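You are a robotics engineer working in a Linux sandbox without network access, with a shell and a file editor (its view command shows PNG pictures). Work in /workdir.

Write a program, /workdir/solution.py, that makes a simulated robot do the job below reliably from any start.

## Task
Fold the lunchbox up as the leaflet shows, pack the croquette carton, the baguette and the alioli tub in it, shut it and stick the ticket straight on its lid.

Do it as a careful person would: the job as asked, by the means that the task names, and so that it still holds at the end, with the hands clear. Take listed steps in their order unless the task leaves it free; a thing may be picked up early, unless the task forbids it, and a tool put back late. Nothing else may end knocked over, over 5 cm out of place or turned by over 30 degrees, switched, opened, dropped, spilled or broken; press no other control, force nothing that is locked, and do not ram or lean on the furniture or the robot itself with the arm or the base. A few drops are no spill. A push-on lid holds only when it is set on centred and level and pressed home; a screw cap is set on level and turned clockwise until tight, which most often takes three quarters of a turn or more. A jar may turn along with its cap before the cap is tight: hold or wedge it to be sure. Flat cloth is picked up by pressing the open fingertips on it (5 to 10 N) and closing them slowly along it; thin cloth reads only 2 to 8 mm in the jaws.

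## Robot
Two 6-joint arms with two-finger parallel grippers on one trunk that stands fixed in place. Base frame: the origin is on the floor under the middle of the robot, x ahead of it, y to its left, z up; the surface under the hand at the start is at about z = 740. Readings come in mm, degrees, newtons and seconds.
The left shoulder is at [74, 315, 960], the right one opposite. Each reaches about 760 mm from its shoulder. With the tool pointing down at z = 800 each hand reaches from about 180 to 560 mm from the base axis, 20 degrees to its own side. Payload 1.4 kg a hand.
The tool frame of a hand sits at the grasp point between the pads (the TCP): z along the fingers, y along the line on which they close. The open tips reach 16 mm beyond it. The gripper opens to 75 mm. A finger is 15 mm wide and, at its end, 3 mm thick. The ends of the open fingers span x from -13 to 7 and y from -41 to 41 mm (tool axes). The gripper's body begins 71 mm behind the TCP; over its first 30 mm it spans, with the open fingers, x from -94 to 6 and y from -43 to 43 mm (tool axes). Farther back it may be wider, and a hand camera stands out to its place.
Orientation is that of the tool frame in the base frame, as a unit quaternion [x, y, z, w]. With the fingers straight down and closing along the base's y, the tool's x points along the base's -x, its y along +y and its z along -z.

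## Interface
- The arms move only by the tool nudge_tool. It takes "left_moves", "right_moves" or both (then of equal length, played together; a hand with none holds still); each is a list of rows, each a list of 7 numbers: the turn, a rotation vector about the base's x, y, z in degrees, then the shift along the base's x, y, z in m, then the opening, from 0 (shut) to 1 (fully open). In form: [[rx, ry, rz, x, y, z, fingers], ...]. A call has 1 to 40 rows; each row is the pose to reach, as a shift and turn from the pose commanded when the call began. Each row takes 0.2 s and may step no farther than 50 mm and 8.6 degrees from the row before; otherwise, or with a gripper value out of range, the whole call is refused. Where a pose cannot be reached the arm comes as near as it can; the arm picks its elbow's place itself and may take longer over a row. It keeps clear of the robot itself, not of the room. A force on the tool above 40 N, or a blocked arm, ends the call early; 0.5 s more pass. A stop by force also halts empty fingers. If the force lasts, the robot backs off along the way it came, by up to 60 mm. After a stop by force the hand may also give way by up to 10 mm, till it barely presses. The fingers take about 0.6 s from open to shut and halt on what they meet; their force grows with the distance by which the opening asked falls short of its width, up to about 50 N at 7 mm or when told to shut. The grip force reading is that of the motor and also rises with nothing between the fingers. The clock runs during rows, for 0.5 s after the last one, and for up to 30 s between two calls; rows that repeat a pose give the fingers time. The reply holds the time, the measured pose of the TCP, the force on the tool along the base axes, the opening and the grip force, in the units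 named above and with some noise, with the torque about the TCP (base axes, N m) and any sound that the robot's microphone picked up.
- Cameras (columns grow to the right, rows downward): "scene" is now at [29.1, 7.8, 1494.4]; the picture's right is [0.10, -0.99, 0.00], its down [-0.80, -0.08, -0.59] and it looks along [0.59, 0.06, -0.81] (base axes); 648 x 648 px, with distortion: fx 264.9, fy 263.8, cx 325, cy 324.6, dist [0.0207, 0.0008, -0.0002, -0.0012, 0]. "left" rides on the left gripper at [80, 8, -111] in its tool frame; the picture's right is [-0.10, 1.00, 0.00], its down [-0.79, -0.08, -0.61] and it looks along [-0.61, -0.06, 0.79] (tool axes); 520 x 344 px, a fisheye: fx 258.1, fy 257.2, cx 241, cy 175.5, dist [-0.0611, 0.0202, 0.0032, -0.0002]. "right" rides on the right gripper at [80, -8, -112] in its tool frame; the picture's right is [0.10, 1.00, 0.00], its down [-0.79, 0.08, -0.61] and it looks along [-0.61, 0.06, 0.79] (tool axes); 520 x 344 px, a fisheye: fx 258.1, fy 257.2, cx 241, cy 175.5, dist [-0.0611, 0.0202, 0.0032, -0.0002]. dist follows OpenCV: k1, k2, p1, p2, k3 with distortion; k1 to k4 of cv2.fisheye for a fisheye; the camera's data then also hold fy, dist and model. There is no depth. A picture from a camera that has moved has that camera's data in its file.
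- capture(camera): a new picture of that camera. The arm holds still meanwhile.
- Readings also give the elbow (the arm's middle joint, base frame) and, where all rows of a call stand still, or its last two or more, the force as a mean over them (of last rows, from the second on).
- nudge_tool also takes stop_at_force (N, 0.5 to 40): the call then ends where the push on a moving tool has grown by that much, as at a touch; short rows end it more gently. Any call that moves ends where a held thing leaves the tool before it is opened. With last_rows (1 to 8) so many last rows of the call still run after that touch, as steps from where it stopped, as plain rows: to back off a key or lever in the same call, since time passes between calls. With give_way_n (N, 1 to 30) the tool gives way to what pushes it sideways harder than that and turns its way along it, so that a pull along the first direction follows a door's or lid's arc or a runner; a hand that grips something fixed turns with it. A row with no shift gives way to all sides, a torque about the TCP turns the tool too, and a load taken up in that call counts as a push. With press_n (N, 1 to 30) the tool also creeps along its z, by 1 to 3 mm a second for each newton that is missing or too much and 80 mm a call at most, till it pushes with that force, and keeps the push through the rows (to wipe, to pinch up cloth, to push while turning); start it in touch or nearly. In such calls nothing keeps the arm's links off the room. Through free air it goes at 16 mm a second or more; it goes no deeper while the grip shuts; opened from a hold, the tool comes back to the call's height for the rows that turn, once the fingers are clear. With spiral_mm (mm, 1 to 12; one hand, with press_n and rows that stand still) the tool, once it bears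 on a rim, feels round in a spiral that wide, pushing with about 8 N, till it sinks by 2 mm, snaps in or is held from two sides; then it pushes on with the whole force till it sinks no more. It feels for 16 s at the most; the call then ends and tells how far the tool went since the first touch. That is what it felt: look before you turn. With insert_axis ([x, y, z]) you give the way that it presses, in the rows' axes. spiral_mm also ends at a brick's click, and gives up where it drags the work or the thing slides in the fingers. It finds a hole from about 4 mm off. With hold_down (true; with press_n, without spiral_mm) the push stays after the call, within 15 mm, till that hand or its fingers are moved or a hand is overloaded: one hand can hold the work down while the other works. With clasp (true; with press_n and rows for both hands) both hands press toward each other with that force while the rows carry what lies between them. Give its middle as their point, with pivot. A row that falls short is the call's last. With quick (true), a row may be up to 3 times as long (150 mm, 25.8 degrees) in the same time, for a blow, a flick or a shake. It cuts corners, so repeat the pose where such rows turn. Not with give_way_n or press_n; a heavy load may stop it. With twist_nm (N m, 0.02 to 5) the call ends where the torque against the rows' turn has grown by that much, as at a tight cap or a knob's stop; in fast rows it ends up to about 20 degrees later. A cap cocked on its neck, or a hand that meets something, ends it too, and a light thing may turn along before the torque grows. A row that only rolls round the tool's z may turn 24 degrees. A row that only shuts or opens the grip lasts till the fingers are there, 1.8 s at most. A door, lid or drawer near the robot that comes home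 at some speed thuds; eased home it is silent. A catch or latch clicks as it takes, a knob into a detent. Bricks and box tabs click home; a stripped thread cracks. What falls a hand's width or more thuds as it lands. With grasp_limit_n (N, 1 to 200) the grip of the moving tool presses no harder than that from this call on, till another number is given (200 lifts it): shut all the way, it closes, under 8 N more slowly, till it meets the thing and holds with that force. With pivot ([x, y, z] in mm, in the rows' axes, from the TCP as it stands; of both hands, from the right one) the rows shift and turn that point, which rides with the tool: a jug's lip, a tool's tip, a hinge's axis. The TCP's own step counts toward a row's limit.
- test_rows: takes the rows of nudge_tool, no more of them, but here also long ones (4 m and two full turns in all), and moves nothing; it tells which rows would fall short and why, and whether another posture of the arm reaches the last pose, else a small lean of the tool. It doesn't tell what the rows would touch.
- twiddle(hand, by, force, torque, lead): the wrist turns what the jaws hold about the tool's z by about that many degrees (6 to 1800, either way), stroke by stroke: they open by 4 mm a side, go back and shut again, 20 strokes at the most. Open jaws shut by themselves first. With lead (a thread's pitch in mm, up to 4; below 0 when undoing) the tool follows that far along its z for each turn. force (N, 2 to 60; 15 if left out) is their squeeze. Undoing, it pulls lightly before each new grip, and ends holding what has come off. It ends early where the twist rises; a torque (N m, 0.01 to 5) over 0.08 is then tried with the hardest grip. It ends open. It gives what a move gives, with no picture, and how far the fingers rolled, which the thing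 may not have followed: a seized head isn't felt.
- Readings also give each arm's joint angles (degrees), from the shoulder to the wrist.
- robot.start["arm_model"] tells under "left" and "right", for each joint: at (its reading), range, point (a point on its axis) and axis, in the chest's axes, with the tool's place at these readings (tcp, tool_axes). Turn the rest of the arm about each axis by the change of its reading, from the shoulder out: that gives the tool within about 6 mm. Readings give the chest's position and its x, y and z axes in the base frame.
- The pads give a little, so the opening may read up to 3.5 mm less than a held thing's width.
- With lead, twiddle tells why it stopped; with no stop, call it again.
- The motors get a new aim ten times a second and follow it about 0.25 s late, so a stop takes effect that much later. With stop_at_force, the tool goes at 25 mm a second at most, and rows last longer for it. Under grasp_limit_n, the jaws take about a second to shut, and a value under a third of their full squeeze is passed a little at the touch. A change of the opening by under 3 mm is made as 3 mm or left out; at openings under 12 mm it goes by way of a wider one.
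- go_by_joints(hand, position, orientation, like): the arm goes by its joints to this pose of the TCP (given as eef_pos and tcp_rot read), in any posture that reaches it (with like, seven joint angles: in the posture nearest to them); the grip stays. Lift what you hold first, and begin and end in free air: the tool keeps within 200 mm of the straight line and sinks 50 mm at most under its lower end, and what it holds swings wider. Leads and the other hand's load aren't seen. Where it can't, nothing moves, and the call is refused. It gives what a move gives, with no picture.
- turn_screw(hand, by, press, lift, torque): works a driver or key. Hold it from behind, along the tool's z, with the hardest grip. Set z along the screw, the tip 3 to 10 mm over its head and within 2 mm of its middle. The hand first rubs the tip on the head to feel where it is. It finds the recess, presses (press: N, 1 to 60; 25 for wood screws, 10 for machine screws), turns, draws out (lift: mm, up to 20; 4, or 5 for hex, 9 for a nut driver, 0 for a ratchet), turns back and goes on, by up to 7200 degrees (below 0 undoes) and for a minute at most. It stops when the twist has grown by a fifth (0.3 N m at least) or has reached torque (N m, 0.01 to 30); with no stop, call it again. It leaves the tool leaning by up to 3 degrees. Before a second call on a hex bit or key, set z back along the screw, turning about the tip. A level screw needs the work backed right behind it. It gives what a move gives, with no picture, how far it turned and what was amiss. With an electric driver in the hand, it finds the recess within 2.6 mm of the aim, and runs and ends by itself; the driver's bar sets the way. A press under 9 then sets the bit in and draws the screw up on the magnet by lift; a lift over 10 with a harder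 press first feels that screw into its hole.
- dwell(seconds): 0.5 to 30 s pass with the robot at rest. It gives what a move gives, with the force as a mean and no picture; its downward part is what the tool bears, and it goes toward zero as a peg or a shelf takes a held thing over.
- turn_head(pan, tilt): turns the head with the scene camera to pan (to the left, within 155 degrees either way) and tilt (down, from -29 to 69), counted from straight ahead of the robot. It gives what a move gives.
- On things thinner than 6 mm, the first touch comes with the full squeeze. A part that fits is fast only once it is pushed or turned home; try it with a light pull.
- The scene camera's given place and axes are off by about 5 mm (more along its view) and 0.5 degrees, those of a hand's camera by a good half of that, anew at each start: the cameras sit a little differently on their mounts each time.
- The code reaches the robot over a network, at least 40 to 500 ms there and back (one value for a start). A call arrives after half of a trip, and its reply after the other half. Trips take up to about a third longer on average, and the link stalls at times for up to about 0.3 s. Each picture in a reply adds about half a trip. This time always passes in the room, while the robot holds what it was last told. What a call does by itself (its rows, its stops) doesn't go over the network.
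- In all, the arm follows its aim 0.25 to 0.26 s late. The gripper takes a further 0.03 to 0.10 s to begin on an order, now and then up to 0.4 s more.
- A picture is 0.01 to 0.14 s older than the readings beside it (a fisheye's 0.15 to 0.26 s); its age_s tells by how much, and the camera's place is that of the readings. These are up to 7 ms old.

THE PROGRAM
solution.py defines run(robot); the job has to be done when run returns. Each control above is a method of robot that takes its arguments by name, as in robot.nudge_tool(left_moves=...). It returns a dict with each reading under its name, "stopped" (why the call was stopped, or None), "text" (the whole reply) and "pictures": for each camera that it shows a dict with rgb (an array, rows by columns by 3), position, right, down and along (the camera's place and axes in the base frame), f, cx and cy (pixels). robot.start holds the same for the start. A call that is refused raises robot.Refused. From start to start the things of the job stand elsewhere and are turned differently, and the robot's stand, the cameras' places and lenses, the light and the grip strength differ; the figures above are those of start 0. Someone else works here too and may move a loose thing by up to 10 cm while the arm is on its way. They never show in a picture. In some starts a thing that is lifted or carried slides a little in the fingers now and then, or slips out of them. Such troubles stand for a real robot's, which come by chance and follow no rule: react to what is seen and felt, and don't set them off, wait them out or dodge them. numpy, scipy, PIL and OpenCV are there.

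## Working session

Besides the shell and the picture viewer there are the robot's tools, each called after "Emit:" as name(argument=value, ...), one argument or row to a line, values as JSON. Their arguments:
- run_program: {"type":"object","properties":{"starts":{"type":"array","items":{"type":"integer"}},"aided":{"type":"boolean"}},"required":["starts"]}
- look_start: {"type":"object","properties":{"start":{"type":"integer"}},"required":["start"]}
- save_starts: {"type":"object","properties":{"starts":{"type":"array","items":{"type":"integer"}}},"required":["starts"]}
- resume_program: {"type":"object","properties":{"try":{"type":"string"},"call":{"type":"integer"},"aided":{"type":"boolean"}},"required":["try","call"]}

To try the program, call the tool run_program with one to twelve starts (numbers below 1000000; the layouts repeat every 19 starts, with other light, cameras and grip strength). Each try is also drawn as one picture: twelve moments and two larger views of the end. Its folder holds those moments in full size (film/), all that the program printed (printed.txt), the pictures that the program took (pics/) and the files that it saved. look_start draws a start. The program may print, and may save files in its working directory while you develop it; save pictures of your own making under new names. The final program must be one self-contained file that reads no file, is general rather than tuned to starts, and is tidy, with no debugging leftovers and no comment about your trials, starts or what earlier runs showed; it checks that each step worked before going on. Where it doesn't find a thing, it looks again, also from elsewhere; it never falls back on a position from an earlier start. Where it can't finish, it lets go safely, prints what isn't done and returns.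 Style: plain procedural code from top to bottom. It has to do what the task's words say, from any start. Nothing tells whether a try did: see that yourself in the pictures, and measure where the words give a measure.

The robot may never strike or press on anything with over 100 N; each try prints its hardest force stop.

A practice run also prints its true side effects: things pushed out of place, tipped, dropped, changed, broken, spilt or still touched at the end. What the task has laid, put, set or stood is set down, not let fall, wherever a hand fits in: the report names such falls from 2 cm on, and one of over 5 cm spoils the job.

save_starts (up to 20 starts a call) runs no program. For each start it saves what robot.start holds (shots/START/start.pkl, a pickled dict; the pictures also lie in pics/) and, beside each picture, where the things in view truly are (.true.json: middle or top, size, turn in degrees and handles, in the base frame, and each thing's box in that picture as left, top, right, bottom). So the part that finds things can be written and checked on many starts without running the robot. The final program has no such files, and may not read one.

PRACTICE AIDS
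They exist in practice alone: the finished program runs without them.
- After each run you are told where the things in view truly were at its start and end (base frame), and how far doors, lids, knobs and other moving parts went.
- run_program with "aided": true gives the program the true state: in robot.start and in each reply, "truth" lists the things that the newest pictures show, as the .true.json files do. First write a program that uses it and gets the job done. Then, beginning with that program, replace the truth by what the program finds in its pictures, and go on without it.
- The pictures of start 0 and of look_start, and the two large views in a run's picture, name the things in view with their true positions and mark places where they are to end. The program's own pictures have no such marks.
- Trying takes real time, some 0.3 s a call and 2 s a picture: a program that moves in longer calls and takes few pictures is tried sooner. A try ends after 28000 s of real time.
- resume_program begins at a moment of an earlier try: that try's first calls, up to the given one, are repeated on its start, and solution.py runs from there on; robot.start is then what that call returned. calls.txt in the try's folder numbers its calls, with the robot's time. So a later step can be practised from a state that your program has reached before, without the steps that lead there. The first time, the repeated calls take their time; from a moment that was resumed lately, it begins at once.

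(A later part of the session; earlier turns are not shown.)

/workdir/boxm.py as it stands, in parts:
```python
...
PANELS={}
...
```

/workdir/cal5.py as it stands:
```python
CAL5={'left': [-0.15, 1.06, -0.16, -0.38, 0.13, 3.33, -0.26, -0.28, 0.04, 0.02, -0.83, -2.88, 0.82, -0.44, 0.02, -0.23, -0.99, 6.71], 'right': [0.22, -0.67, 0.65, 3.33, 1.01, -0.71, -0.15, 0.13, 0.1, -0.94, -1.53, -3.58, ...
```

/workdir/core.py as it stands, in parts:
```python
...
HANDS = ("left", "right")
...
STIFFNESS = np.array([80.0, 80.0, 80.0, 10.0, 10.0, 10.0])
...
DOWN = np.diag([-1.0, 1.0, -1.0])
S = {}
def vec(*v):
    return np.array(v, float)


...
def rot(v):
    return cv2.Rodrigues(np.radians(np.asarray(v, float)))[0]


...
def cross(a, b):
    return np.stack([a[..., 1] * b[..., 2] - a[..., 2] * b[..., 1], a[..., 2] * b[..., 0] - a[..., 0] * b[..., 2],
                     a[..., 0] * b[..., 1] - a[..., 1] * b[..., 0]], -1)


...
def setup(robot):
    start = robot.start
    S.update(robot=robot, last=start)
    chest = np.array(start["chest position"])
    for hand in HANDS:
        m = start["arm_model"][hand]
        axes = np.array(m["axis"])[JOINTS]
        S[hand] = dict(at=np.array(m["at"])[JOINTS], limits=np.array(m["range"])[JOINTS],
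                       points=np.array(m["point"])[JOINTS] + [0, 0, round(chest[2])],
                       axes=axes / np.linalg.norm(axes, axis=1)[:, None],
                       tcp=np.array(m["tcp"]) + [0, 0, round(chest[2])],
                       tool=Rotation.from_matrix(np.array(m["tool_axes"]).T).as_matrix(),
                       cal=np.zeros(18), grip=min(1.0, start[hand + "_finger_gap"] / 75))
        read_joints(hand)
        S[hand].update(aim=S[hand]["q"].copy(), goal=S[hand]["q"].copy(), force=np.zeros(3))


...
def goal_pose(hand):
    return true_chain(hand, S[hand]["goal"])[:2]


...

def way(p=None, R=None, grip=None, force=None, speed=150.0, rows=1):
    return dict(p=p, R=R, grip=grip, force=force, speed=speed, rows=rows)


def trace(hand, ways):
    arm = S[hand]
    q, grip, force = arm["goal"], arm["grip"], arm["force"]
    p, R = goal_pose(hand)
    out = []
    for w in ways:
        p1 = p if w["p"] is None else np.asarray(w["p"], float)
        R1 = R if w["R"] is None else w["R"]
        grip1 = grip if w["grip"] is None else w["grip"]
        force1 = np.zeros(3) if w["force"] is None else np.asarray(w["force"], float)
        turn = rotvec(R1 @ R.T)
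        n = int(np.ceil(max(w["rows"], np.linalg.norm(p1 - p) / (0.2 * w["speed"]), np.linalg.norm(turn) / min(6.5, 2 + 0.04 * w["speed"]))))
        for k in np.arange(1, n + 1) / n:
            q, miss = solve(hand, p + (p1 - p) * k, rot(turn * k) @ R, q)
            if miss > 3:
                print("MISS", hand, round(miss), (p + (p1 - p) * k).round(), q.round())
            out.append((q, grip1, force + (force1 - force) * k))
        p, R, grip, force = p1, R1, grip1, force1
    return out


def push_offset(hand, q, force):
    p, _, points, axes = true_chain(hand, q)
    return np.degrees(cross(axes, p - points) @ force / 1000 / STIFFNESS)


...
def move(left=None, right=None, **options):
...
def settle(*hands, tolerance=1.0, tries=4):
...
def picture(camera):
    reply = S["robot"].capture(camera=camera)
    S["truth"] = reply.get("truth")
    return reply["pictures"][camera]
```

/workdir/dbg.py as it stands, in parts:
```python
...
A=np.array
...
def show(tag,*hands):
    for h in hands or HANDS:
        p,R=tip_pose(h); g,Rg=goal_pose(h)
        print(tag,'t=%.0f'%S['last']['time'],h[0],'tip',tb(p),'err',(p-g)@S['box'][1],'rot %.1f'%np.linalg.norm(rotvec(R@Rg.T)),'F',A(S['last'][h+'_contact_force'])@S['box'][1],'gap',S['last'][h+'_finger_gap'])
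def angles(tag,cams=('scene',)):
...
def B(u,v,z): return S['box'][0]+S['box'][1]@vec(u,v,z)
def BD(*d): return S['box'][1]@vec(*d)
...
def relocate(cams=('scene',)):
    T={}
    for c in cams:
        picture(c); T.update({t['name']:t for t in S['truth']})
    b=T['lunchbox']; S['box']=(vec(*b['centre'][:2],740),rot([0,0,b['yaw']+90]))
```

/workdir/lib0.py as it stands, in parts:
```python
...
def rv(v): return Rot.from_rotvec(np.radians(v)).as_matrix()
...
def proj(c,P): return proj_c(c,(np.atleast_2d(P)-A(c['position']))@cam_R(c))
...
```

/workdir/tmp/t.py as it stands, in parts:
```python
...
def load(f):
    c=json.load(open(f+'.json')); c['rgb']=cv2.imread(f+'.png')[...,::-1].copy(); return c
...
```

```bash
cd /workdir && ls runs/012_start5 runs/012_start5/film runs/012_start5/pics start0 start0/pics shots/5 shots/5/pics; cat runs/012_start5/printed.txt | head -50; cat lib0.py
```

```text
runs/012_start5:
calls.txt
film
film.png
log.pkl
pics
printed.txt
solution.py

runs/012_start5/film:
00_0s.png
01_8s.png
02_8s.png
03_14s.png
04_19s.png
05_20s.png
06_20s.png
07_25s.png
08_32s.png
09_35s.png
10_35s.png
11_35s.png

runs/012_start5/pics:
000_left.json
000_left.png
000_right.json
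000_right.png
000_scene.json
000_scene.png
012_right.json
012_right.png
014_right.json
014_right.png
017_right.json
017_right.png
018_left.json
018_left.png
019_scene.json
019_scene.png
030_right.json
030_right.png
032_right.json
032_right.png
034_right.json
034_right.png
035_left.json
035_left.png
036_scene.json
036_scene.png

shots/5:
pics
start.pkl

shots/5/pics:
000_left.json
000_left.png
000_left.true.json
000_right.json
000_right.png
000_right.true.json
000_scene.json
000_scene.png
000_scene.true.json

start0:
pics

start0/pics:
000_left.json
000_left.png
000_right.json
000_right.png
000_scene.json
000_scene.png
down t=14 r tip [-92.2 -38.2   0.4] err [-2.8 -3.2 -0.3] rot 1.0 F [ 1.6 -0.1 13.6] gap 74.7
close t=15 r tip [-96.  -38.4  -0.2] err [-6.6 -3.3 -0.9] rot 1.7 F [-0.5 -0.1 14.5] gap 61.5
4.9
t t=17 r tip [-83.3 -35.2  12.5] err [ 6.  -0.2 -5.9] rot 1.9 F [-3.6 -2.3  9. ] gap 42.6
  ##  box=([355.0, 16.0, 742.0], -94.0, 0)
  ## open box=([355.0, 16.0, 742.0], -94.0, 0)
  ## up box=([357.0, 16.0, 742.0], -94.0, 0)
down t=28 r tip [-92.7 -37.4   0.6] err [-3.3 -2.4 -0.1] rot 0.9 F [ 1.6  0.4 12.4] gap 74.7
close t=29 r tip [-96.  -37.9  -0.3] err [-6.6 -2.9 -1. ] rot 1.7 F [-2.5  1.1 17.4] gap 63.6
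10.5
t t=32 r tip [-75.3 -32.3  13.6] err [  9.5   2.7 -12.7] rot 2.8 F [-3.9 -3.   7.3] gap 29.7
  ##  box=([356.0, 18.0, 742.0], -94.0, 0)
  ## open box=([357.0, 18.0, 742.0], -94.0, 0)
MISS right 8 [280. -14. 786.] [ 43.  67.  55.  86.  57. -52.]
MISS right 40 [290. -14. 806.] [ 42.  68.  48.  86.  58. -53.]
MISS right 93 [300. -15. 826.] [ 41.  71.  35.  86.  58. -54.]
  ## up box=([372.0, 22.0, 742.0], -94.0, 0)
import numpy as np, cv2
from scipy.spatial.transform import Rotation as Rot
from scipy.optimize import least_squares
np.set_printoptions(precision=1, suppress=True, linewidth=200)
A=np.array
def rv(v): return Rot.from_rotvec(np.radians(v)).as_matrix()
def tov(R): return np.degrees(Rot.from_matrix(R).as_rotvec())
DOWN=np.diag([-1.,1,-1])
def unit(v):
    v=A(v,float); return v/np.linalg.norm(v)
def frame(z,x):
    z=unit(z); x=A(x,float); x=unit(x-z*(x@z)); return np.c_[x,np.cross(z,x),z]
J=[0,1,3,4,5,6]
class Kin:
    def __init__(s,start,hand):
        m=start['arm_model'][hand]
        s.at=A(m['at'])[J]; s.rng=A(m['range'])[J]; s.pt=A(m['point'])[J]+[0,0,960]; s.ax=A(m['axis'])[J]
        s.ax/=np.linalg.norm(s.ax,axis=1)[:,None]
        s.tcp=A(m['tcp'])+[0,0,960]; s.R0=Rot.from_matrix(A(m['tool_axes']).T).as_matrix()
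    def fk(s,q,full=False):
        R=np.eye(3); t=np.zeros(3); P=[];X=[]
        for i in range(6):
            P.append(R@s.pt[i]+t); X.append(R@s.ax[i])
            Ri=cv2.Rodrigues(s.ax[i]*np.radians(q[i]-s.at[i]))[0]
            t=t+R@(s.pt[i]-Ri@s.pt[i]); R=R@Ri
        if full: return R@s.tcp+t,R@s.R0,A(P),A(X)
        return R@s.tcp+t,R@s.R0
    def ik(s,p,R,q0=None,it=60):
        q=A(s.at if q0 is None else q0,float).copy()
        for _ in range(it):
            pp,RR,P,X=s.fk(q,True)
            e=np.r_[p-pp,200*cv2.Rodrigues(R@RR.T)[0].ravel()]
            if np.linalg.norm(e)<0.05: break
            Jm=np.r_[np.cross(X,pp-P).T,200*X.T]
            dq=np.degrees(np.linalg.solve(Jm.T@Jm+100*np.eye(6),Jm.T@e))
            dq*=min(1,20/np.abs(dq).max())
            q=np.clip(q+dq,s.rng[:,0],s.rng[:,1])
        return q,np.linalg.norm(e)
class Bot:
    def __init__(s,robot):
        s.r=robot; s.last=robot.start
        s.cmd={h:s.pose(h) for h in ('left','right')}
        s.grip={h:min(1,s.last[h+'_finger_gap']/75) for h in ('left','right')}
    def pose(s,h):
        return A(s.last[h+'_eef_pos'],float),Rot.from_quat(s.last[h+'_tcp_rot']).as_matrix()
    def rows(s,h,wps,step=40,turn=7):
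        p,R=s.cmd[h]; g=s.grip[h]; out=[]
        for (p1,R1,g1) in wps:
            p1=p if p1 is None else A(p1,float); R1=R if R1 is None else R1; g1=g if g1 is None else g1
            v=tov(R1@R.T); n=int(max(1,np.ceil(np.linalg.norm(p1-p)/step),np.ceil(np.linalg.norm(v)/turn)))
            for i in range(1,n+1): out.append((p+(p1-p)*i/n,rv(v*i/n)@R,g1))
            p,R,g=p1,R1,g1
        return out
    def move(s,left=None,right=None,step=40,turn=7,**kw):
        T={h:s.rows(h,w,step,turn) for h,w in (('left',left),('right',right)) if w}
        n=max(len(t) for t in T.values())
        for t in T.values(): t+= [t[-1]]*(n-len(t))
        for i in range(0,n,40):
            a={}
            for h,t in T.items():
                p0,R0=s.cmd[h]
                a[h+'_moves']=[[*map(float,tov(R@R0.T)),*map(float,(p-p0)/1000),float(g)] for p,R,g in t[i:i+40]]
            s.last=s.r.nudge_tool(**a,**kw)
            for h,t in T.items():
                p,R,g=t[i:i+40][-1]; s.cmd[h]=(p,R); s.grip[h]=g
            if s.last['stopped']:
                print('STOPPED',s.last['stopped'])
                for h in T: s.cmd[h]=s.pose(h)
                break
        return s.last
    def show(s,tag=''):
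        for h in ('left','right'):
            p,R=s.pose(h); print(tag,h,p,'err',p-s.cmd[h][0],tov(R@s.cmd[h][1].T),'F',s.last[h+'_contact_force'],'gap',s.last[h+'_finger_gap'],'q',s.last[h+'_joint angles'])
CAM_AL=A([-0.61,-0.06,0.79])
def cam_R(c):
    return Rot.from_matrix(np.c_[c['right'],c['down'],c['along']]).as_matrix()
def proj_c(c,X):
    X=np.atleast_2d(X); k=c['dist']
    if c['model']=='fisheye':
        r=np.hypot(X[:,0],X[:,1])+1e-9; t=np.arctan2(r,X[:,2]); t2=t*t
        s=t*(1+t2*(k[0]+t2*(k[1]+t2*(k[2]+t2*k[3]))))/r
        x,y=X[:,0]*s,X[:,1]*s
    else:
        a,b=X[:,0]/X[:,2],X[:,1]/X[:,2]; r2=a*a+b*b; s=1+r2*(k[0]+r2*(k[1]+r2*k[4]))
        x=a*s+2*k[2]*a*b+k[3]*(r2+2*a*a); y=b*s+k[2]*(r2+2*b*b)+2*k[3]*a*b
    return np.c_[c['f']*x+c['cx'],c['fy']*y+c['cy']]
def proj(c,P): return proj_c(c,(np.atleast_2d(P)-A(c['position']))@cam_R(c))
def rays_c(c,uv):
    uv=np.atleast_2d(A(uv,float)); k=A(c['dist'],float)
    x=(uv[:,0]-c['cx'])/c['f']; y=(uv[:,1]-c['cy'])/c['fy']
    if c['model']=='fisheye':
        td=np.hypot(x,y)+1e-9; t=td.copy()
        for _ in range(12):
            t2=t*t; t=td/(1+t2*(k[0]+t2*(k[1]+t2*(k[2]+t2*k[3]))))
        return np.c_[x/td*np.sin(t),y/td*np.sin(t),np.cos(t)]
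    n=cv2.undistortPoints(np.c_[x,y][:,None],np.eye(3),k)[:,0]
    d=np.c_[n,np.ones(len(n))]; return d/np.linalg.norm(d,axis=1)[:,None]
def back(c,uv,z):
    d=rays_c(c,uv)@cam_R(c).T; o=A(c['position'])
    return o+d*((z-o[2])/d[:,2])[:,None]
```

View /workdir/start0/pics/000_scene.png

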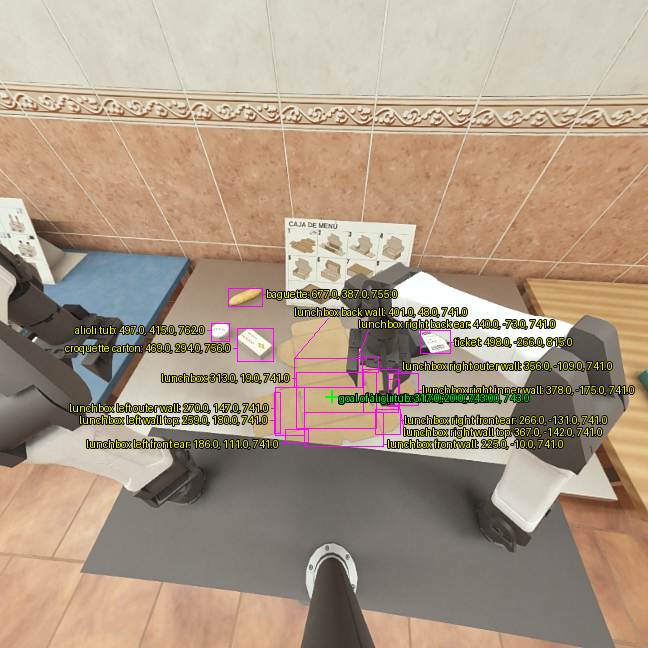

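View /workdir/runs/012_start5/film.png

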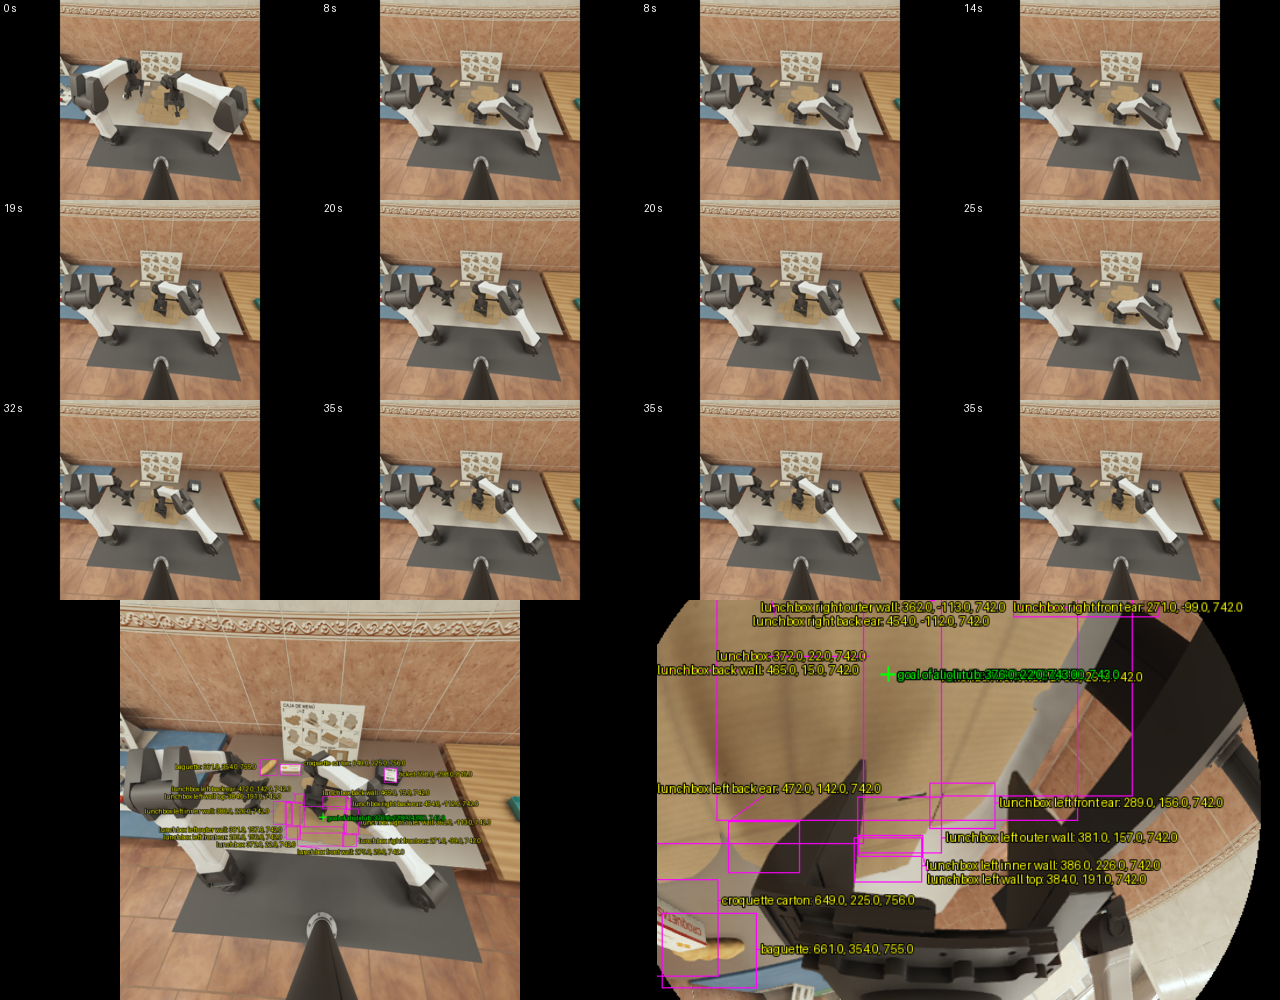

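```bash
cd /workdir && python3 -c "
import json
for t in json.load(open('shots/5/pics/000_scene.true.json')) if isinstance(json.load(open('shots/5/pics/000_scene.true.json')),list) else json.load(open('shots/5/pics/000_scene.true.json')).items(): print(t)
"; ls tmp pics; python3 -c "import mujoco" 
```

```text
('time_s', 0.0)
('things', [{'name': 'lunchbox', 'centre': [352.0, 15.0, 741.0], 'size': [206.0, 123.0, 3.0], 'yaw': -94.0, 'tilt': 0, 'foot_top_z': [740.0, 743.0], 'box': [293, 336, 368, 384]}, {'name': 'croquette carton', 'centre': [649.0, 225.0, 756.0], 'size': [110.0, 52.0, 32.0], 'yaw': -86.0, 'tilt': 0, 'foot_top_z': [740.0, 772.0], 'box': [259, 266, 293, 283]}, {'name': 'lunchbox inside', 'top': [356.0, 14.0, 743.0], 'size': [162.0, 96.0], 'yaw': -94.0}, {'name': 'baguette', 'centre': [661.0, 354.0, 755.0], 'size': [129.0, 41.0, 31.0], 'yaw': 151.0, 'tilt': 0, 'foot_top_z': [740.0, 771.0]}, {'name': 'alioli tub', 'centre': [465.0, 390.0, 762.0], 'size': [56.0, 56.0, 43.0], 'yaw': 42.0, 'tilt': 0, 'foot_top_z': [740.0, 783.0], 'box': [202, 303, 222, 324]}, {'name': 'ticket', 'centre': [598.0, -298.0, 815.0], 'size': [60.0, 80.0, 0.0], 'yaw': -98.0, 'tilt': 0, 'foot_top_z': [815.0, 816.0]}, {'name': 'lunchbox left inner wall', 'centre': [365.0, 218.0, 741.0], 'handles': [[367.0, 242.0, 741.0]], 'moves': 'turns', 'axis': [1.0, -0.06, 0.0], 'pivot': [363.0, 187.0, 741.0], 'now': 0.0, 'shut_open': [90.0, 0.0], 'box': [248, 332, 278, 369]}, {'name': 'lunchbox right front ear', 'centre': [252.0, -107.0, 741.0], 'handles': [[255.0, -129.0, 741.0]], 'moves': 'turns', 'axis': [-1.0, 0.06, 0.0], 'pivot': [252.0, -79.0, 741.0], 'now': -0.0, 'shut_open': [90.0, 0.0], 'box': [364, 384, 386, 406]}, {'name': 'lunchbox left wall top', 'centre': [363.0, 184.0, 741.0], 'moves':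 'turns', 'axis': [1.0, -0.06, 0.0], 'pivot': [363.0, 181.0, 741.0], 'now': 0.0, 'shut_open': [90.0, 0.0], 'box': [269, 334, 280, 370]}, {'name': 'lunchbox left outer wall', 'centre': [361.0, 149.0, 741.0], 'moves': 'turns', 'axis': [1.0, -0.06, 0.0], 'pivot': [359.0, 118.0, 741.0], 'now': 0.0, 'shut_open': [90.0, 0.0], 'box': [271, 333, 301, 374]}, {'name': 'lunchbox front wall', 'centre': [260.0, 21.0, 741.0], 'moves': 'turns', 'axis': [0.06, 1.0, 0.0], 'pivot': [291.0, 19.0, 741.0], 'now': 0.0, 'shut_open': [90.0, 0.0], 'box': [289, 374, 365, 406]}, {'name': 'lunchbox right outer wall', 'centre': [343.0, -120.0, 741.0], 'moves': 'turns', 'axis': [-1.0, 0.06, 0.0], 'pivot': [345.0, -88.0, 741.0], 'now': 0.0, 'shut_open': [90.0, 0.0], 'box': [366, 344, 390, 387]}, {'name': 'lunchbox right wall top', 'centre': [341.0, -155.0, 741.0], 'moves': 'turns', 'axis': [-1.0, 0.06, 0.0], 'pivot': [341.0, -151.0, 741.0], 'now': 0.0, 'shut_open': [90.0, 0.0], 'box': [389, 354, 392, 386]}, {'name': 'lunchbox left back ear', 'centre': [452.0, 136.0, 741.0], 'handles': [[449.0, 158.0, 741.0]], 'moves': 'turns', 'axis': [1.0, -0.06, 0.0], 'pivot': [452.0, 108.0, 741.0], 'now': 0.0, 'shut_open': [90.0, 0.0], 'box': [284, 318, 305, 336]}, {'name': 'lunchbox left front ear', 'centre': [269.0, 148.0, 741.0], 'handles': [[274.0, 169.0, 741.0]], 'moves': 'turns', 'axis': [1.0, -0.06, 0.0], 'pivot': [265.0, 120.0, 741.0], 'now': -0.0, 'shut_open': [90.0, 0.0], 'box': [270, 372, 293, 395]}, {'name': 'lunchbox right inner wall', 'centre': [339.0, -189.0, 741.0], 'handles': [[337.0, -212.0, 741.0]], 'moves': 'turns', 'axis': [-1.0, 0.06, 0.0], 'pivot': [341.0, -158.0, 741.0], 'now': 0.0, 'shut_open': [90.0, 0.0], 'box': [391, 349, 415, 387]}])
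pics:

tmp:
a.png
all0.png
all1.png
b.png
calfit.pkl
fit0.py
k.py
m.py
sheet.py
t.py
```

```bash
cd /workdir && python3 - <<'E'
s=open('core.py').read()
s=s.replace('''def way(p=None, R=None, grip=None, force=None, speed=150.0, rows=1):
    return dict(p=p, R=R, grip=grip, force=force, speed=speed, rows=rows)''','''def way(p=None, R=None, grip=None, force=None, speed=150.0, rows=1, lever=0.0):
    return dict(p=p, R=R, grip=grip, force=force, speed=speed, rows=rows, lever=lever)''')
s=s.replace('''        force1 = np.zeros(3) if w["force"] is None else np.asarray(w["force"], float)
''','''        force1 = np.zeros(3) if w["force"] is None else np.asarray(w["force"], float)
        force1 = np.r_[force1, np.cross(w["lever"] * R1[:, 1], force1)]
''')
s=s.replace('''    return np.degrees(cross(axes, p - points) @ force / 1000 / STIFFNESS)''','''    return np.degrees((cross(axes, p - points) @ force[:3] + axes @ force[3:]) / 1000 / STIFFNESS)''')
s=s.replace("force=np.zeros(3))\n","force=np.zeros(6))\n")
open('core.py','w').write(s)
E
cat > e2.py <<'E'
def pinch(hand,u,vin,pitch,press,lim,tilt0,top,step=10):
    def pose(tilt,gap):
        t=np.radians(tilt)   # tilt>0: outer finger higher; outer = -v
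        R=S['box'][1]@rot([-tilt,0,0])@rot([0,-pitch,0])@DOWN
        return B(u,vin,3)+gap/2*BD(0,-np.cos(t),np.sin(t)),R
    p,R=pose(tilt0,75)
    move(**{hand:[way(p+[0,0,80],R,1),way(p+[0,0,12],speed=80)]}); settle(hand)
    move(**{hand:[way(p,speed=15),way(force=[0,0,-press],rows=4)]}); show('down',hand); angles('',(hand,))
    move(**{hand:[way(pose(tilt0,66)[0],grip=0,force=[0,0,-press],rows=6)]},grasp_limit_n=lim); show('close',hand); print(S['last'][hand+'_grasp_force']); angles('',(hand,))
    gap=S['last'][hand+'_finger_gap']+2
    t0=tilt0
    for t1 in [3,10]+list(range(20,top+1,step)):
        move(**{hand:[way(*pose(t,gap),force=BD(0,2,-press),lever=gap/2) for t in np.linspace(t0,t1,6)[1:]]}); show('t%d'%t1,hand); a=angles('',(hand,)); t0=t1
        gap=S['last'][hand+'_finger_gap']+2
        if t1>=10 and not any(v>3 for k,v in a.items() if k!='box' and k not in done): break
    move(**{hand:[way(grip=1,force=[0,0,-3],lever=gap/2,rows=3)]}); angles('open',(hand,))
    move(**{hand:[way(goal_pose(hand)[0]+BD(0,30,60)),way(goal_pose(hand)[0]+BD(0,30,100),pose(0,75)[1])]}); a=angles('up',(hand,))
    done.update(k for k,v in a.items() if k!='box' and v>3)
    relocate()
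done=set()
def run(robot):
    setup(robot)
    for h in HANDS: S[h]['cal']=A(CAL5[h])
    S['box']=(vec(352,15,740),rot([0,0,-3.7]))
    pinch('right',0,-166,0,20,12,-1.5,60)
    pinch('right',195,-80,20,20,12,-1.5,60)
E
cat core.py dbg.py cal5.py e2.py > solution.py; python3 -c "import mujoco" 2>&1 | tail -1; cat tmp/k.py | head -60
```

```text
import pickle,json
for s in (0,4,8):
    d=pickle.load(open(f'shots/{s}/start.pkl','rb'))
    print(d['arm_model'])
for s in (4,8):
    T={}
    for c in ('scene','left','right'):
        for t in json.load(open(f'shots/{s}/pics/000_{c}.true.json'))['things']: T[t['name']]=t
    for t in T.values(): print({k:v for k,v in t.items() if k!='box'})
import cv2
im=cv2.imread('shots/4/pics/000_scene.png')
cv2.imwrite('tmp/a.png',cv2.resize(im[140:440,190:530],None,fx=4,fy=4,interpolation=cv2.INTER_CUBIC))
```

Emit:
run_program(
  starts=[5],
  aided=true,
)

```text
start 5: the program ran to its end; ended at 57 s after 56 calls; force stops 2, the hardest at 52 N; side effects: menu box right dust is still touched; picture: runs/013_start5/film.png
truly, at the start (base frame, mm): lunchbox middle [352.0, 15.0, 741.0], turned -94.0 degrees; croquette carton middle [649.0, 225.0, 756.0], turned -86.0 degrees; lunchbox inside top [356.0, 14.0, 743.0], turned -94.0 degrees; baguette middle [661.0, 354.0, 755.0], turned 151.0 degrees; alioli tub middle [465.0, 390.0, 762.0], turned 42.0 degrees; ticket middle [598.0, -298.0, 815.0], turned -98.0 degrees; lunchbox left inner wall middle [365.0, 218.0, 741.0], turned to 0.0 degrees (shut 90.0, open 0.0); lunchbox right front ear middle [252.0, -107.0, 741.0], turned to -0.0 degrees (shut 90.0, open 0.0); lunchbox left wall top middle [363.0, 184.0, 741.0], turned to 0.0 degrees (shut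 90.0, open 0.0); lunchbox left outer wall middle [361.0, 149.0, 741.0], turned to 0.0 degrees (shut 90.0, open 0.0); lunchbox front wall middle [260.0, 21.0, 741.0], turned to 0.0 degrees (shut 90.0, open 0.0); lunchbox right outer wall middle [343.0, -120.0, 741.0], turned to 0.0 degrees (shut 90.0, open 0.0); lunchbox right wall top middle [341.0, -155.0, 741.0], turned to 0.0 degrees (shut 90.0, open 0.0); lunchbox left back ear middle [452.0, 136.0, 741.0], turned to 0.0 degrees (shut 90.0, open 0.0); lunchbox left front ear middle [269.0, 148.0, 741.0], turned to -0.0 degrees (shut 90.0, open 0.0); lunchbox right inner wall middle [339.0, -189.0, 741.0], turned to 0.0 degrees (shut 90.0, open 0.0)
truly, at the end (base frame, mm): lunchbox middle [326.0, 19.0, 742.0], turned -85.0 degrees; croquette carton middle [649.0, 225.0, 756.0], turned -86.0 degrees; lunchbox inside top [330.0, 19.0, 743.0], turned -85.0 degrees; baguette middle [661.0, 354.0, 755.0], turned 151.0 degrees; alioli tub middle [465.0, 390.0, 762.0], turned 42.0 degrees; ticket middle [598.0, -298.0, 815.0], turned -98.0 degrees; lunchbox right lid wing middle [520.0, -81.0, 744.0], turned to 5.1 degrees (shut 90.0, open 0.0); lunchbox right back ear middle [428.0, -100.0, 742.0], turned to 0.3 degrees (shut 90.0, open 0.0); lunchbox lid middle [510.0, 34.0, 741.0], turned to 0.0 degrees (shut 90.0, open 0.0); lunchbox back wall middle [419.0, 27.0, 742.0], turned to -0.0 degrees (shut 90.0, open 0.0); lunchbox right outer wall middle [337.0, -115.0, 742.0], turned to 0.0 degrees (shut 90.0, open 0.0); lunchbox tuck flap middle [597.0, 41.0, 742.0], turned to 0.1 degrees (shut 90.0, open 0.0); lunchbox right wall top middle [340.0, -150.0, 742.0], turned to -0.0 degrees (shut 90.0, open 0.0);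 lunchbox right inner wall middle [342.0, -181.0, 755.0], turned to 26.0 degrees (shut 90.0, open 0.0); lunchbox left inner wall middle [310.0, 223.0, 742.0], turned to 0.1 degrees (shut 90.0, open 0.0); lunchbox left wall top middle [312.0, 188.0, 742.0], turned to 0.2 degrees (shut 90.0, open 0.0)
truly, parts that move: lunchbox left inner wall turns from 90 (shut) to 0 (open) degrees: 0 at the start, 0 to 0.1 on the way, 0.1 at the end; lunchbox right front ear turns from 90 (shut) to 0 (open) degrees: -0 at the start, -0 to -0 on the way, 0 at the end; lunchbox left wall top turns from 90 (shut) to 0 (open) degrees: 0 at the start, 0 to 0.2 on the way, 0.2 at the end; lunchbox left outer wall turns from 90 (shut) to 0 (open) degrees: 0 at the start, 0 to 0 on the way, -0 at the end; lunchbox front wall turns from 90 (shut) to 0 (open) degrees: 0 at the start, 0 to 0 on the way, 0 at the end; lunchbox right outer wall turns from 90 (shut) to 0 (open) degrees: 0 at the start, -0.1 to 0 on the way, 0 at the end; lunchbox right wall top turns from 90 (shut) to 0 (open) degrees: 0 at the start, -0.2 to 11.3 on the way, -0 at the end; lunchbox left back ear turns from 90 (shut) to 0 (open) degrees: 0 at the start, 0 to 0 on the way, 0 at the end
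.  90.   7.  79. 128.  30.]
MISS right 34 [556. -64. 758.] [ 37.  91.   7.  80. 130.  30.]
MISS right 38 [556. -64. 759.] [ 37.  91.   7.  81. 131.  31.]
t40 t=48 r tip [186.1 -88.9   5.7] err [ 19.3  32.1 -11.7] rot 10.3 F [ 2.7 -0.1 19.4] gap 13.8
  ##  box=([361.0, 31.0, 742.0], -90.0, 0) innerR=26 wingR=8
MISS right 24 [542. -68. 753.] [ 38.  92.   7.  81. 132.  32.]
MISS right 47 [556. -51. 748.] [ 39.  92.   7.  81. 133.  32.]
MISS right 51 [556. -51. 748.] [ 39.  93.   7.  82. 134.  32.]
MISS right 55 [556. -50. 749.] [ 39.  93.   7.  82. 136.  33.]
MISS right 58 [556. -50. 749.] [ 40.  94.   7.  83. 137.  33.]
MISS right 62 [556. -50. 749.] [ 40.  94.   7.  84. 139.  34.]
t50 t=50 r tip [181.6 -85.4  -0.1] err [ 31.2  39.4 -10.3] rot 15.3 F [ 6.5  1.4 20.4] gap 0.0
  ##  box=([360.0, 30.0, 742.0], -91.0, 0) innerR=26 wingR=8
MISS right 23 [526. -75. 748.] [ 40.  94.   7.  84. 139.  34.]
MISS right 46 [541. -60. 746.] [ 41.  95.   7.  85. 139.  34.]
MISS right 68 [556. -46. 744.] [ 41.  95.   7.  85. 140.  34.]
MISS right 72 [556. -46. 744.] [ 41.  95.   7.  86. 141.  35.]
MISS right 74 [556. -46. 744.] [ 41.  96.   7.  86. 143.  35.]
MISS right 75 [556. -46. 744.] [ 42.  96.   7.  86. 144.  36.]
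MISS right 76 [556. -46. 744.] [ 42.  97.   7.  86. 145.  36.]
t60 t=52 r tip [178.9 -85.9  -0.4] err [34.6 43.7 -5.8] rot 18.3 F [ 5.9 -0.4 21.1] gap 0.0
  ##  box=([360.0, 30.0, 742.0], -91.0, 0) innerR=26 wingR=8
  ## open box=([355.0, 28.0, 742.0], -91.0, 0) innerR=26 wingR=8
MISS right 5 [505. -85. 765.] [ 43.  94.   7.  86. 145.  37.]
MISS right 10 [505. -75. 785.] [ 44.  92.   7.  86. 145.  37.]
MISS right 18 [505. -65. 805.] [ 44.  90.   7.  86. 145.  38.]
MISS right 8 [505. -65. 810.] [ 43.  87.   7.  86. 140.  36.]
MISS right 7 [505. -65. 814.] [ 42.  84.  10.  86. 135.  35.]
MISS right 267 [505. -65. 819.] [ 40. 116.   4.  86. 131.  36.]
MISS right 282 [505. -65. 823.] [ 39. 116.   4.  86. 126.  34.]
MISS right 297 [505. -65. 828.] [ 37. 116.   4.  86. 121.  33.]
MISS right 310 [505. -65. 832.] [ 35. 116.   4.  86. 116.  32.]
MISS right 322 [505. -65. 837.] [ 33. 116.   4.  86. 110.  31.]
MISS right 332 [505. -65. 841.] [ 31. 116.   4.  86. 104.  30.]
MISS right 340 [505. -65. 845.] [ 29. 116.   4.  86.  99.  29.]
   >> 57.0 stopped in row 12 (right hand): the force on the tool passed its limit at 52 N (the readings are from after the stop); the commanded pose is now the measured one
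  ## up box=([323.0, 16.0, 742.0], -84.0, 0) innerR=26 wingR=1
```

```bash
cd /workdir && grep -v MISS runs/013_start5/printed.txt | head -48; python3 tmp/sheet.py 13 r 0 12 4
```

```text
down t=8 r tip [  -5.2 -204.6    0.1] err [-5.2 -1.2 -1.9] rot 1.0 F [ 1.4 -0.1 23. ] gap 75.0
  ##  box=([352.0, 15.0, 742.0], -94.0, 0)
close t=10 r tip [  -5.2 -203.     0. ] err [-5.2 -4.  -2.1] rot 0.8 F [ 1.4 -2.7 22.4] gap 66.6
12.6
  ##  box=([352.0, 12.0, 742.0], -94.0, 0)
t3 t=12 r tip [  -5.  -202.9    3.4] err [-5.  -2.6 -1.4] rot 1.4 F [-2.9 -4.3 20.1] gap 66.3
  ##  box=([352.0, 12.0, 742.0], -94.0, 0) innerR=3 topR=3
t10 t=14 r tip [  -4.8 -201.7    7.5] err [-4.8 -2.1 -1.4] rot 1.5 F [-1.2 -3.3 20.5] gap 66.0
  ##  box=([352.0, 12.0, 742.0], -94.0, 0) innerR=7 topR=6
t20 t=15 r tip [  -4.8 -198.9   13.4] err [-4.8 -1.  -1.2] rot 1.3 F [-2.5 -4.4 20. ] gap 65.7
  ##  box=([352.0, 12.0, 742.0], -94.0, 0) innerR=12 topR=11
t30 t=18 r tip [  -4.8 -196.6   18.2] err [-4.8 -1.3 -1.7] rot 1.2 F [-3.7 -4.3 21.4] gap 62.4
  ##  box=([352.0, 12.0, 742.0], -94.0, 0) innerR=28 topR=7
t40 t=20 r tip [  -5.  -193.    22.2] err [-5.  -2.3 -1.5] rot 1.3 F [-2.7 -5.8 20.2] gap 60.9
  ##  box=([352.0, 12.0, 742.0], -94.0, 0) innerR=43 topR=3
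t50 t=22 r tip [  -4.7 -188.4   25.2] err [-4.7 -2.2 -1.9] rot 1.3 F [-4.  -6.7 21.2] gap 56.4
  ##  box=([353.0, 15.0, 742.0], -94.0, 0) innerR=53
   >> 23.8 stopped in row 5 (right hand): the force on the tool passed its limit at 47 N (the readings are from after the stop); the commanded pose is now the measured one
t60 t=24 r tip [  15.4 -171.8   27. ] err [0. 0. 0.] rot 0.0 F [-8.2 -7.7 19.9] gap 56.7
  ##  box=([359.0, 30.0, 742.0], -89.0, 0) innerR=56
  ## open box=([356.0, 26.0, 742.0], -90.0, 0) innerR=26
  ## up box=([361.0, 35.0, 742.0], -90.0, 0) innerR=26
down t=37 r tip [ 178.4 -120.9   -4.1] err [-16.6  -3.4  -6.1] rot 3.0 F [ 1.6  0.6 23.4] gap 74.7
  ##  box=([361.0, 35.0, 742.0], -89.0, 0) innerR=26
close t=39 r tip [ 180.3 -116.7   -2.1] err [-14.7  -3.7  -4.2] rot 3.3 F [-0.4 -2.3 21.7] gap 59.4
5.2
  ##  box=([362.0, 32.0, 742.0], -90.0, 0) innerR=26
t3 t=41 r tip [ 180.3 -115.8    0.5] err [-14.7  -5.1  -4.1] rot 2.7 F [-2.  -3.4 21.9] gap 57.9
  ##  box=([362.0, 32.0, 742.0], -90.0, 0) innerR=26 wingR=6
t10 t=43 r tip [ 181.8 -113.3    4.3] err [-13.2  -3.8  -3.9] rot 2.5 F [-2.6 -4.3 21.7] gap 56.7
  ##  box=([362.0, 32.0, 742.0], -90.0, 0) innerR=26 wingR=14
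t20 t=45 r tip [ 188.2 -106.5   10.8] err [-6.8  1.1 -2.3] rot 1.6 F [-0.9 -4.2 21. ] gap 56.4
  ##  box=([362.0, 32.0, 742.0], -90.0, 0) innerR=26 wingR=23
t30 t=47 r tip [ 188.4 -101.4   12.3] err [ 6.6 13.3 -4.3] rot 3.9 F [ 0.3 -2.6 22.4] gap 46.5
  ##  box=([362.0, 32.0, 742.0], -90.0, 0) innerR=26 wingR=8
t40 t=48 r tip [186.1 -88.9   5.7] err [ 19.3  32.1 -11.7] rot 10.3 F [ 2.7 -0.1 19.4] gap 13.8
  ##  box=([361.0, 31.0, 742.0], -90.0, 0) innerR=26 wingR=8
t50 t=50 r tip [181.6 -85.4  -0.1] err [ 31.2  39.4 -10.3] rot 15.3 F [ 6.5  1.4 20.4] gap 0.0
  ##  box=([360.0, 30.0, 742.0], -91.0, 0) innerR=26 wingR=8
t60 t=52 r tip [178.9 -85.9  -0.4] err [34.6 43.7 -5.8] rot 18.3 F [ 5.9 -0.4 21.1] gap 0.0
  ##  box=([360.0, 30.0, 742.0], -91.0, 0) innerR=26 wingR=8
  ## open box=([355.0, 28.0, 742.0], -91.0, 0) innerR=26 wingR=8
   >> 57.0 stopped in row 12 (right hand): the force on the tool passed its limit at 52 N (the readings are from after the stop); the commanded pose is now the measured one
  ## up box=([323.0, 16.0, 742.0], -84.0, 0) innerR=26 wingR=1
22 pics
```

View /workdir/tmp/a.png

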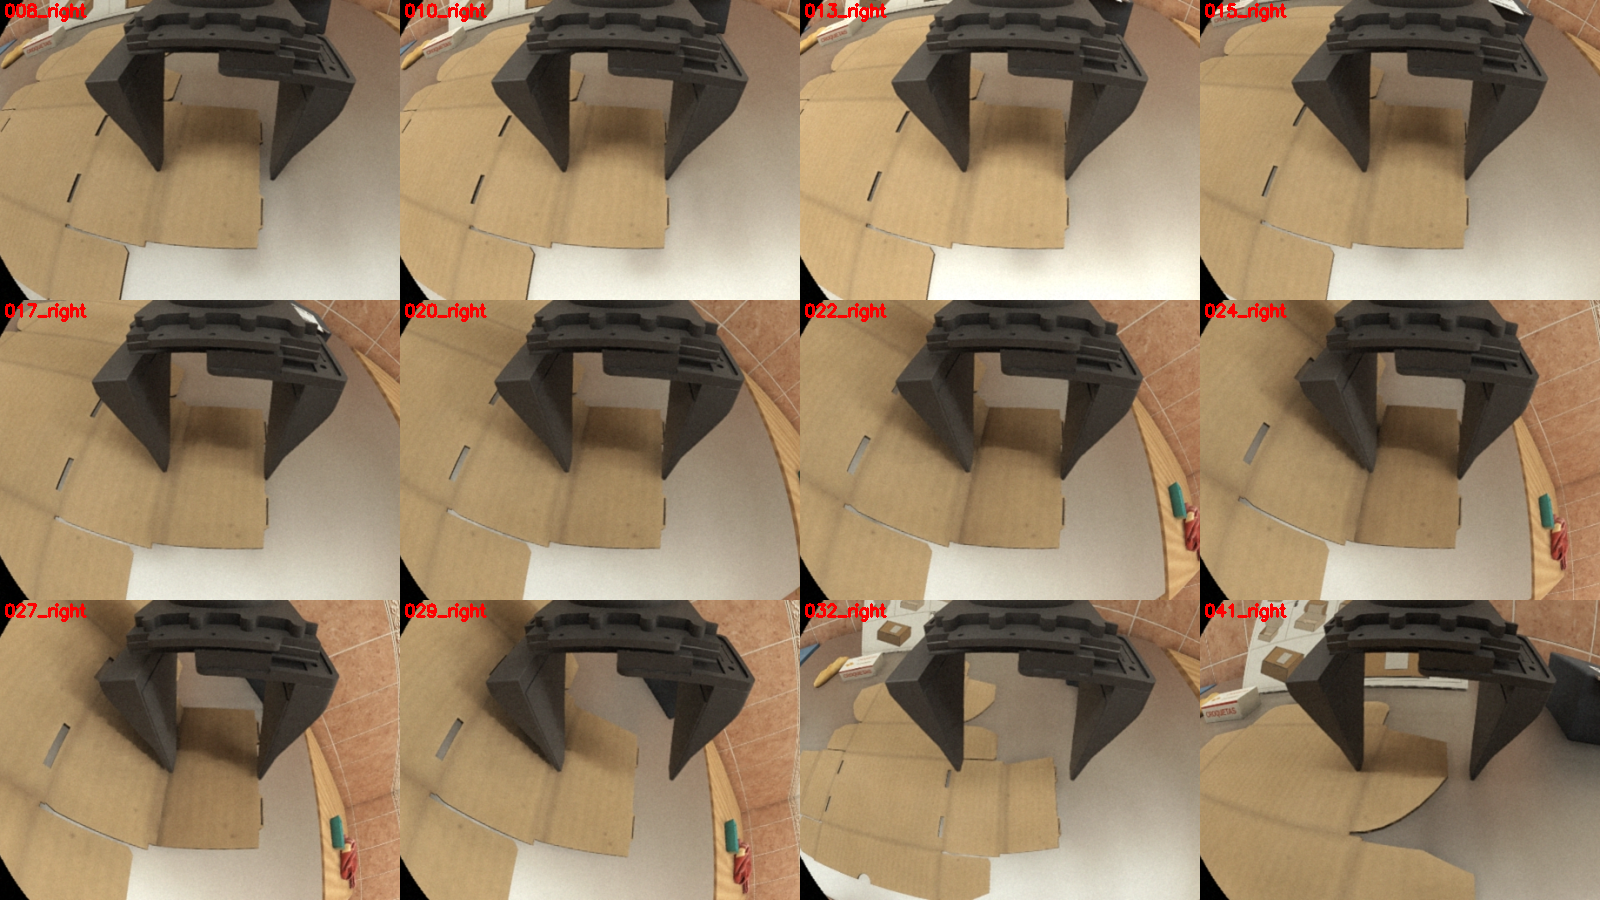

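```bash
cd /workdir
cat > tmp/lay.py <<'E'
exec(open('lib0.py').read()); exec(open('boxm.py').read())
import pickle,json
ims=[]
for s in range(19):
    d=pickle.load(open(f'shots/{s}/start.pkl','rb')); c=d['pictures']['scene']
    T={}
    for cam in ('scene','left','right'):
        for t in json.load(open(f'shots/{s}/pics/000_{cam}.true.json'))['things']: T[t['name']]=t
    k=3.2
    X,Y=np.meshgrid(np.arange(900,60,-k),np.arange(620,-620,-k),indexing='ij')
    uv=proj(c,np.c_[X.ravel(),Y.ravel(),0*X.ravel()+740]).astype(np.float32)
    im=cv2.remap(c['rgb'],uv[:,0].reshape(X.shape),uv[:,1].reshape(X.shape),cv2.INTER_LINEAR)[...,::-1].copy()
    px=lambda P:np.c_[(620-P[:,1])/k,(900-P[:,0])/k].astype(np.int32)
    b=T['lunchbox']; R=rv([0,0,b['yaw']+90])
    for P in PANELS.values(): cv2.polylines(im,[px(P['poly']@R.T+b['centre'])],1,(255,0,0))
    for n in ('croquette carton','baguette','alioli tub','ticket'):
        if n in T:
            t=T[n]; a,bb=t['size'][:2]; Q=A([[a,bb,0],[a,-bb,0],[-a,-bb,0],[-a,bb,0]])/2@rv([0,0,t['yaw']]).T+t['centre']
            cv2.polylines(im,[px(Q)],1,(0,0,255))
    for x in (200,400,600,800): cv2.line(im,(0,int((900-x)/k)),(6,int((900-x)/k)),(0,0,0))
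    cv2.putText(im,'%d: %d,%d,%d'%(s,*b['centre'][:2],b['yaw']+90),(4,16),0,0.55,(0,0,0),2); ims.append(im)
ims.append(ims[0]*0)
cv2.imwrite('tmp/a.png',np.vstack([np.hstack(ims[i:i+4]) for i in range(0,20,4)]))
E
python3 tmp/lay.py
```

```text
(no output)
```

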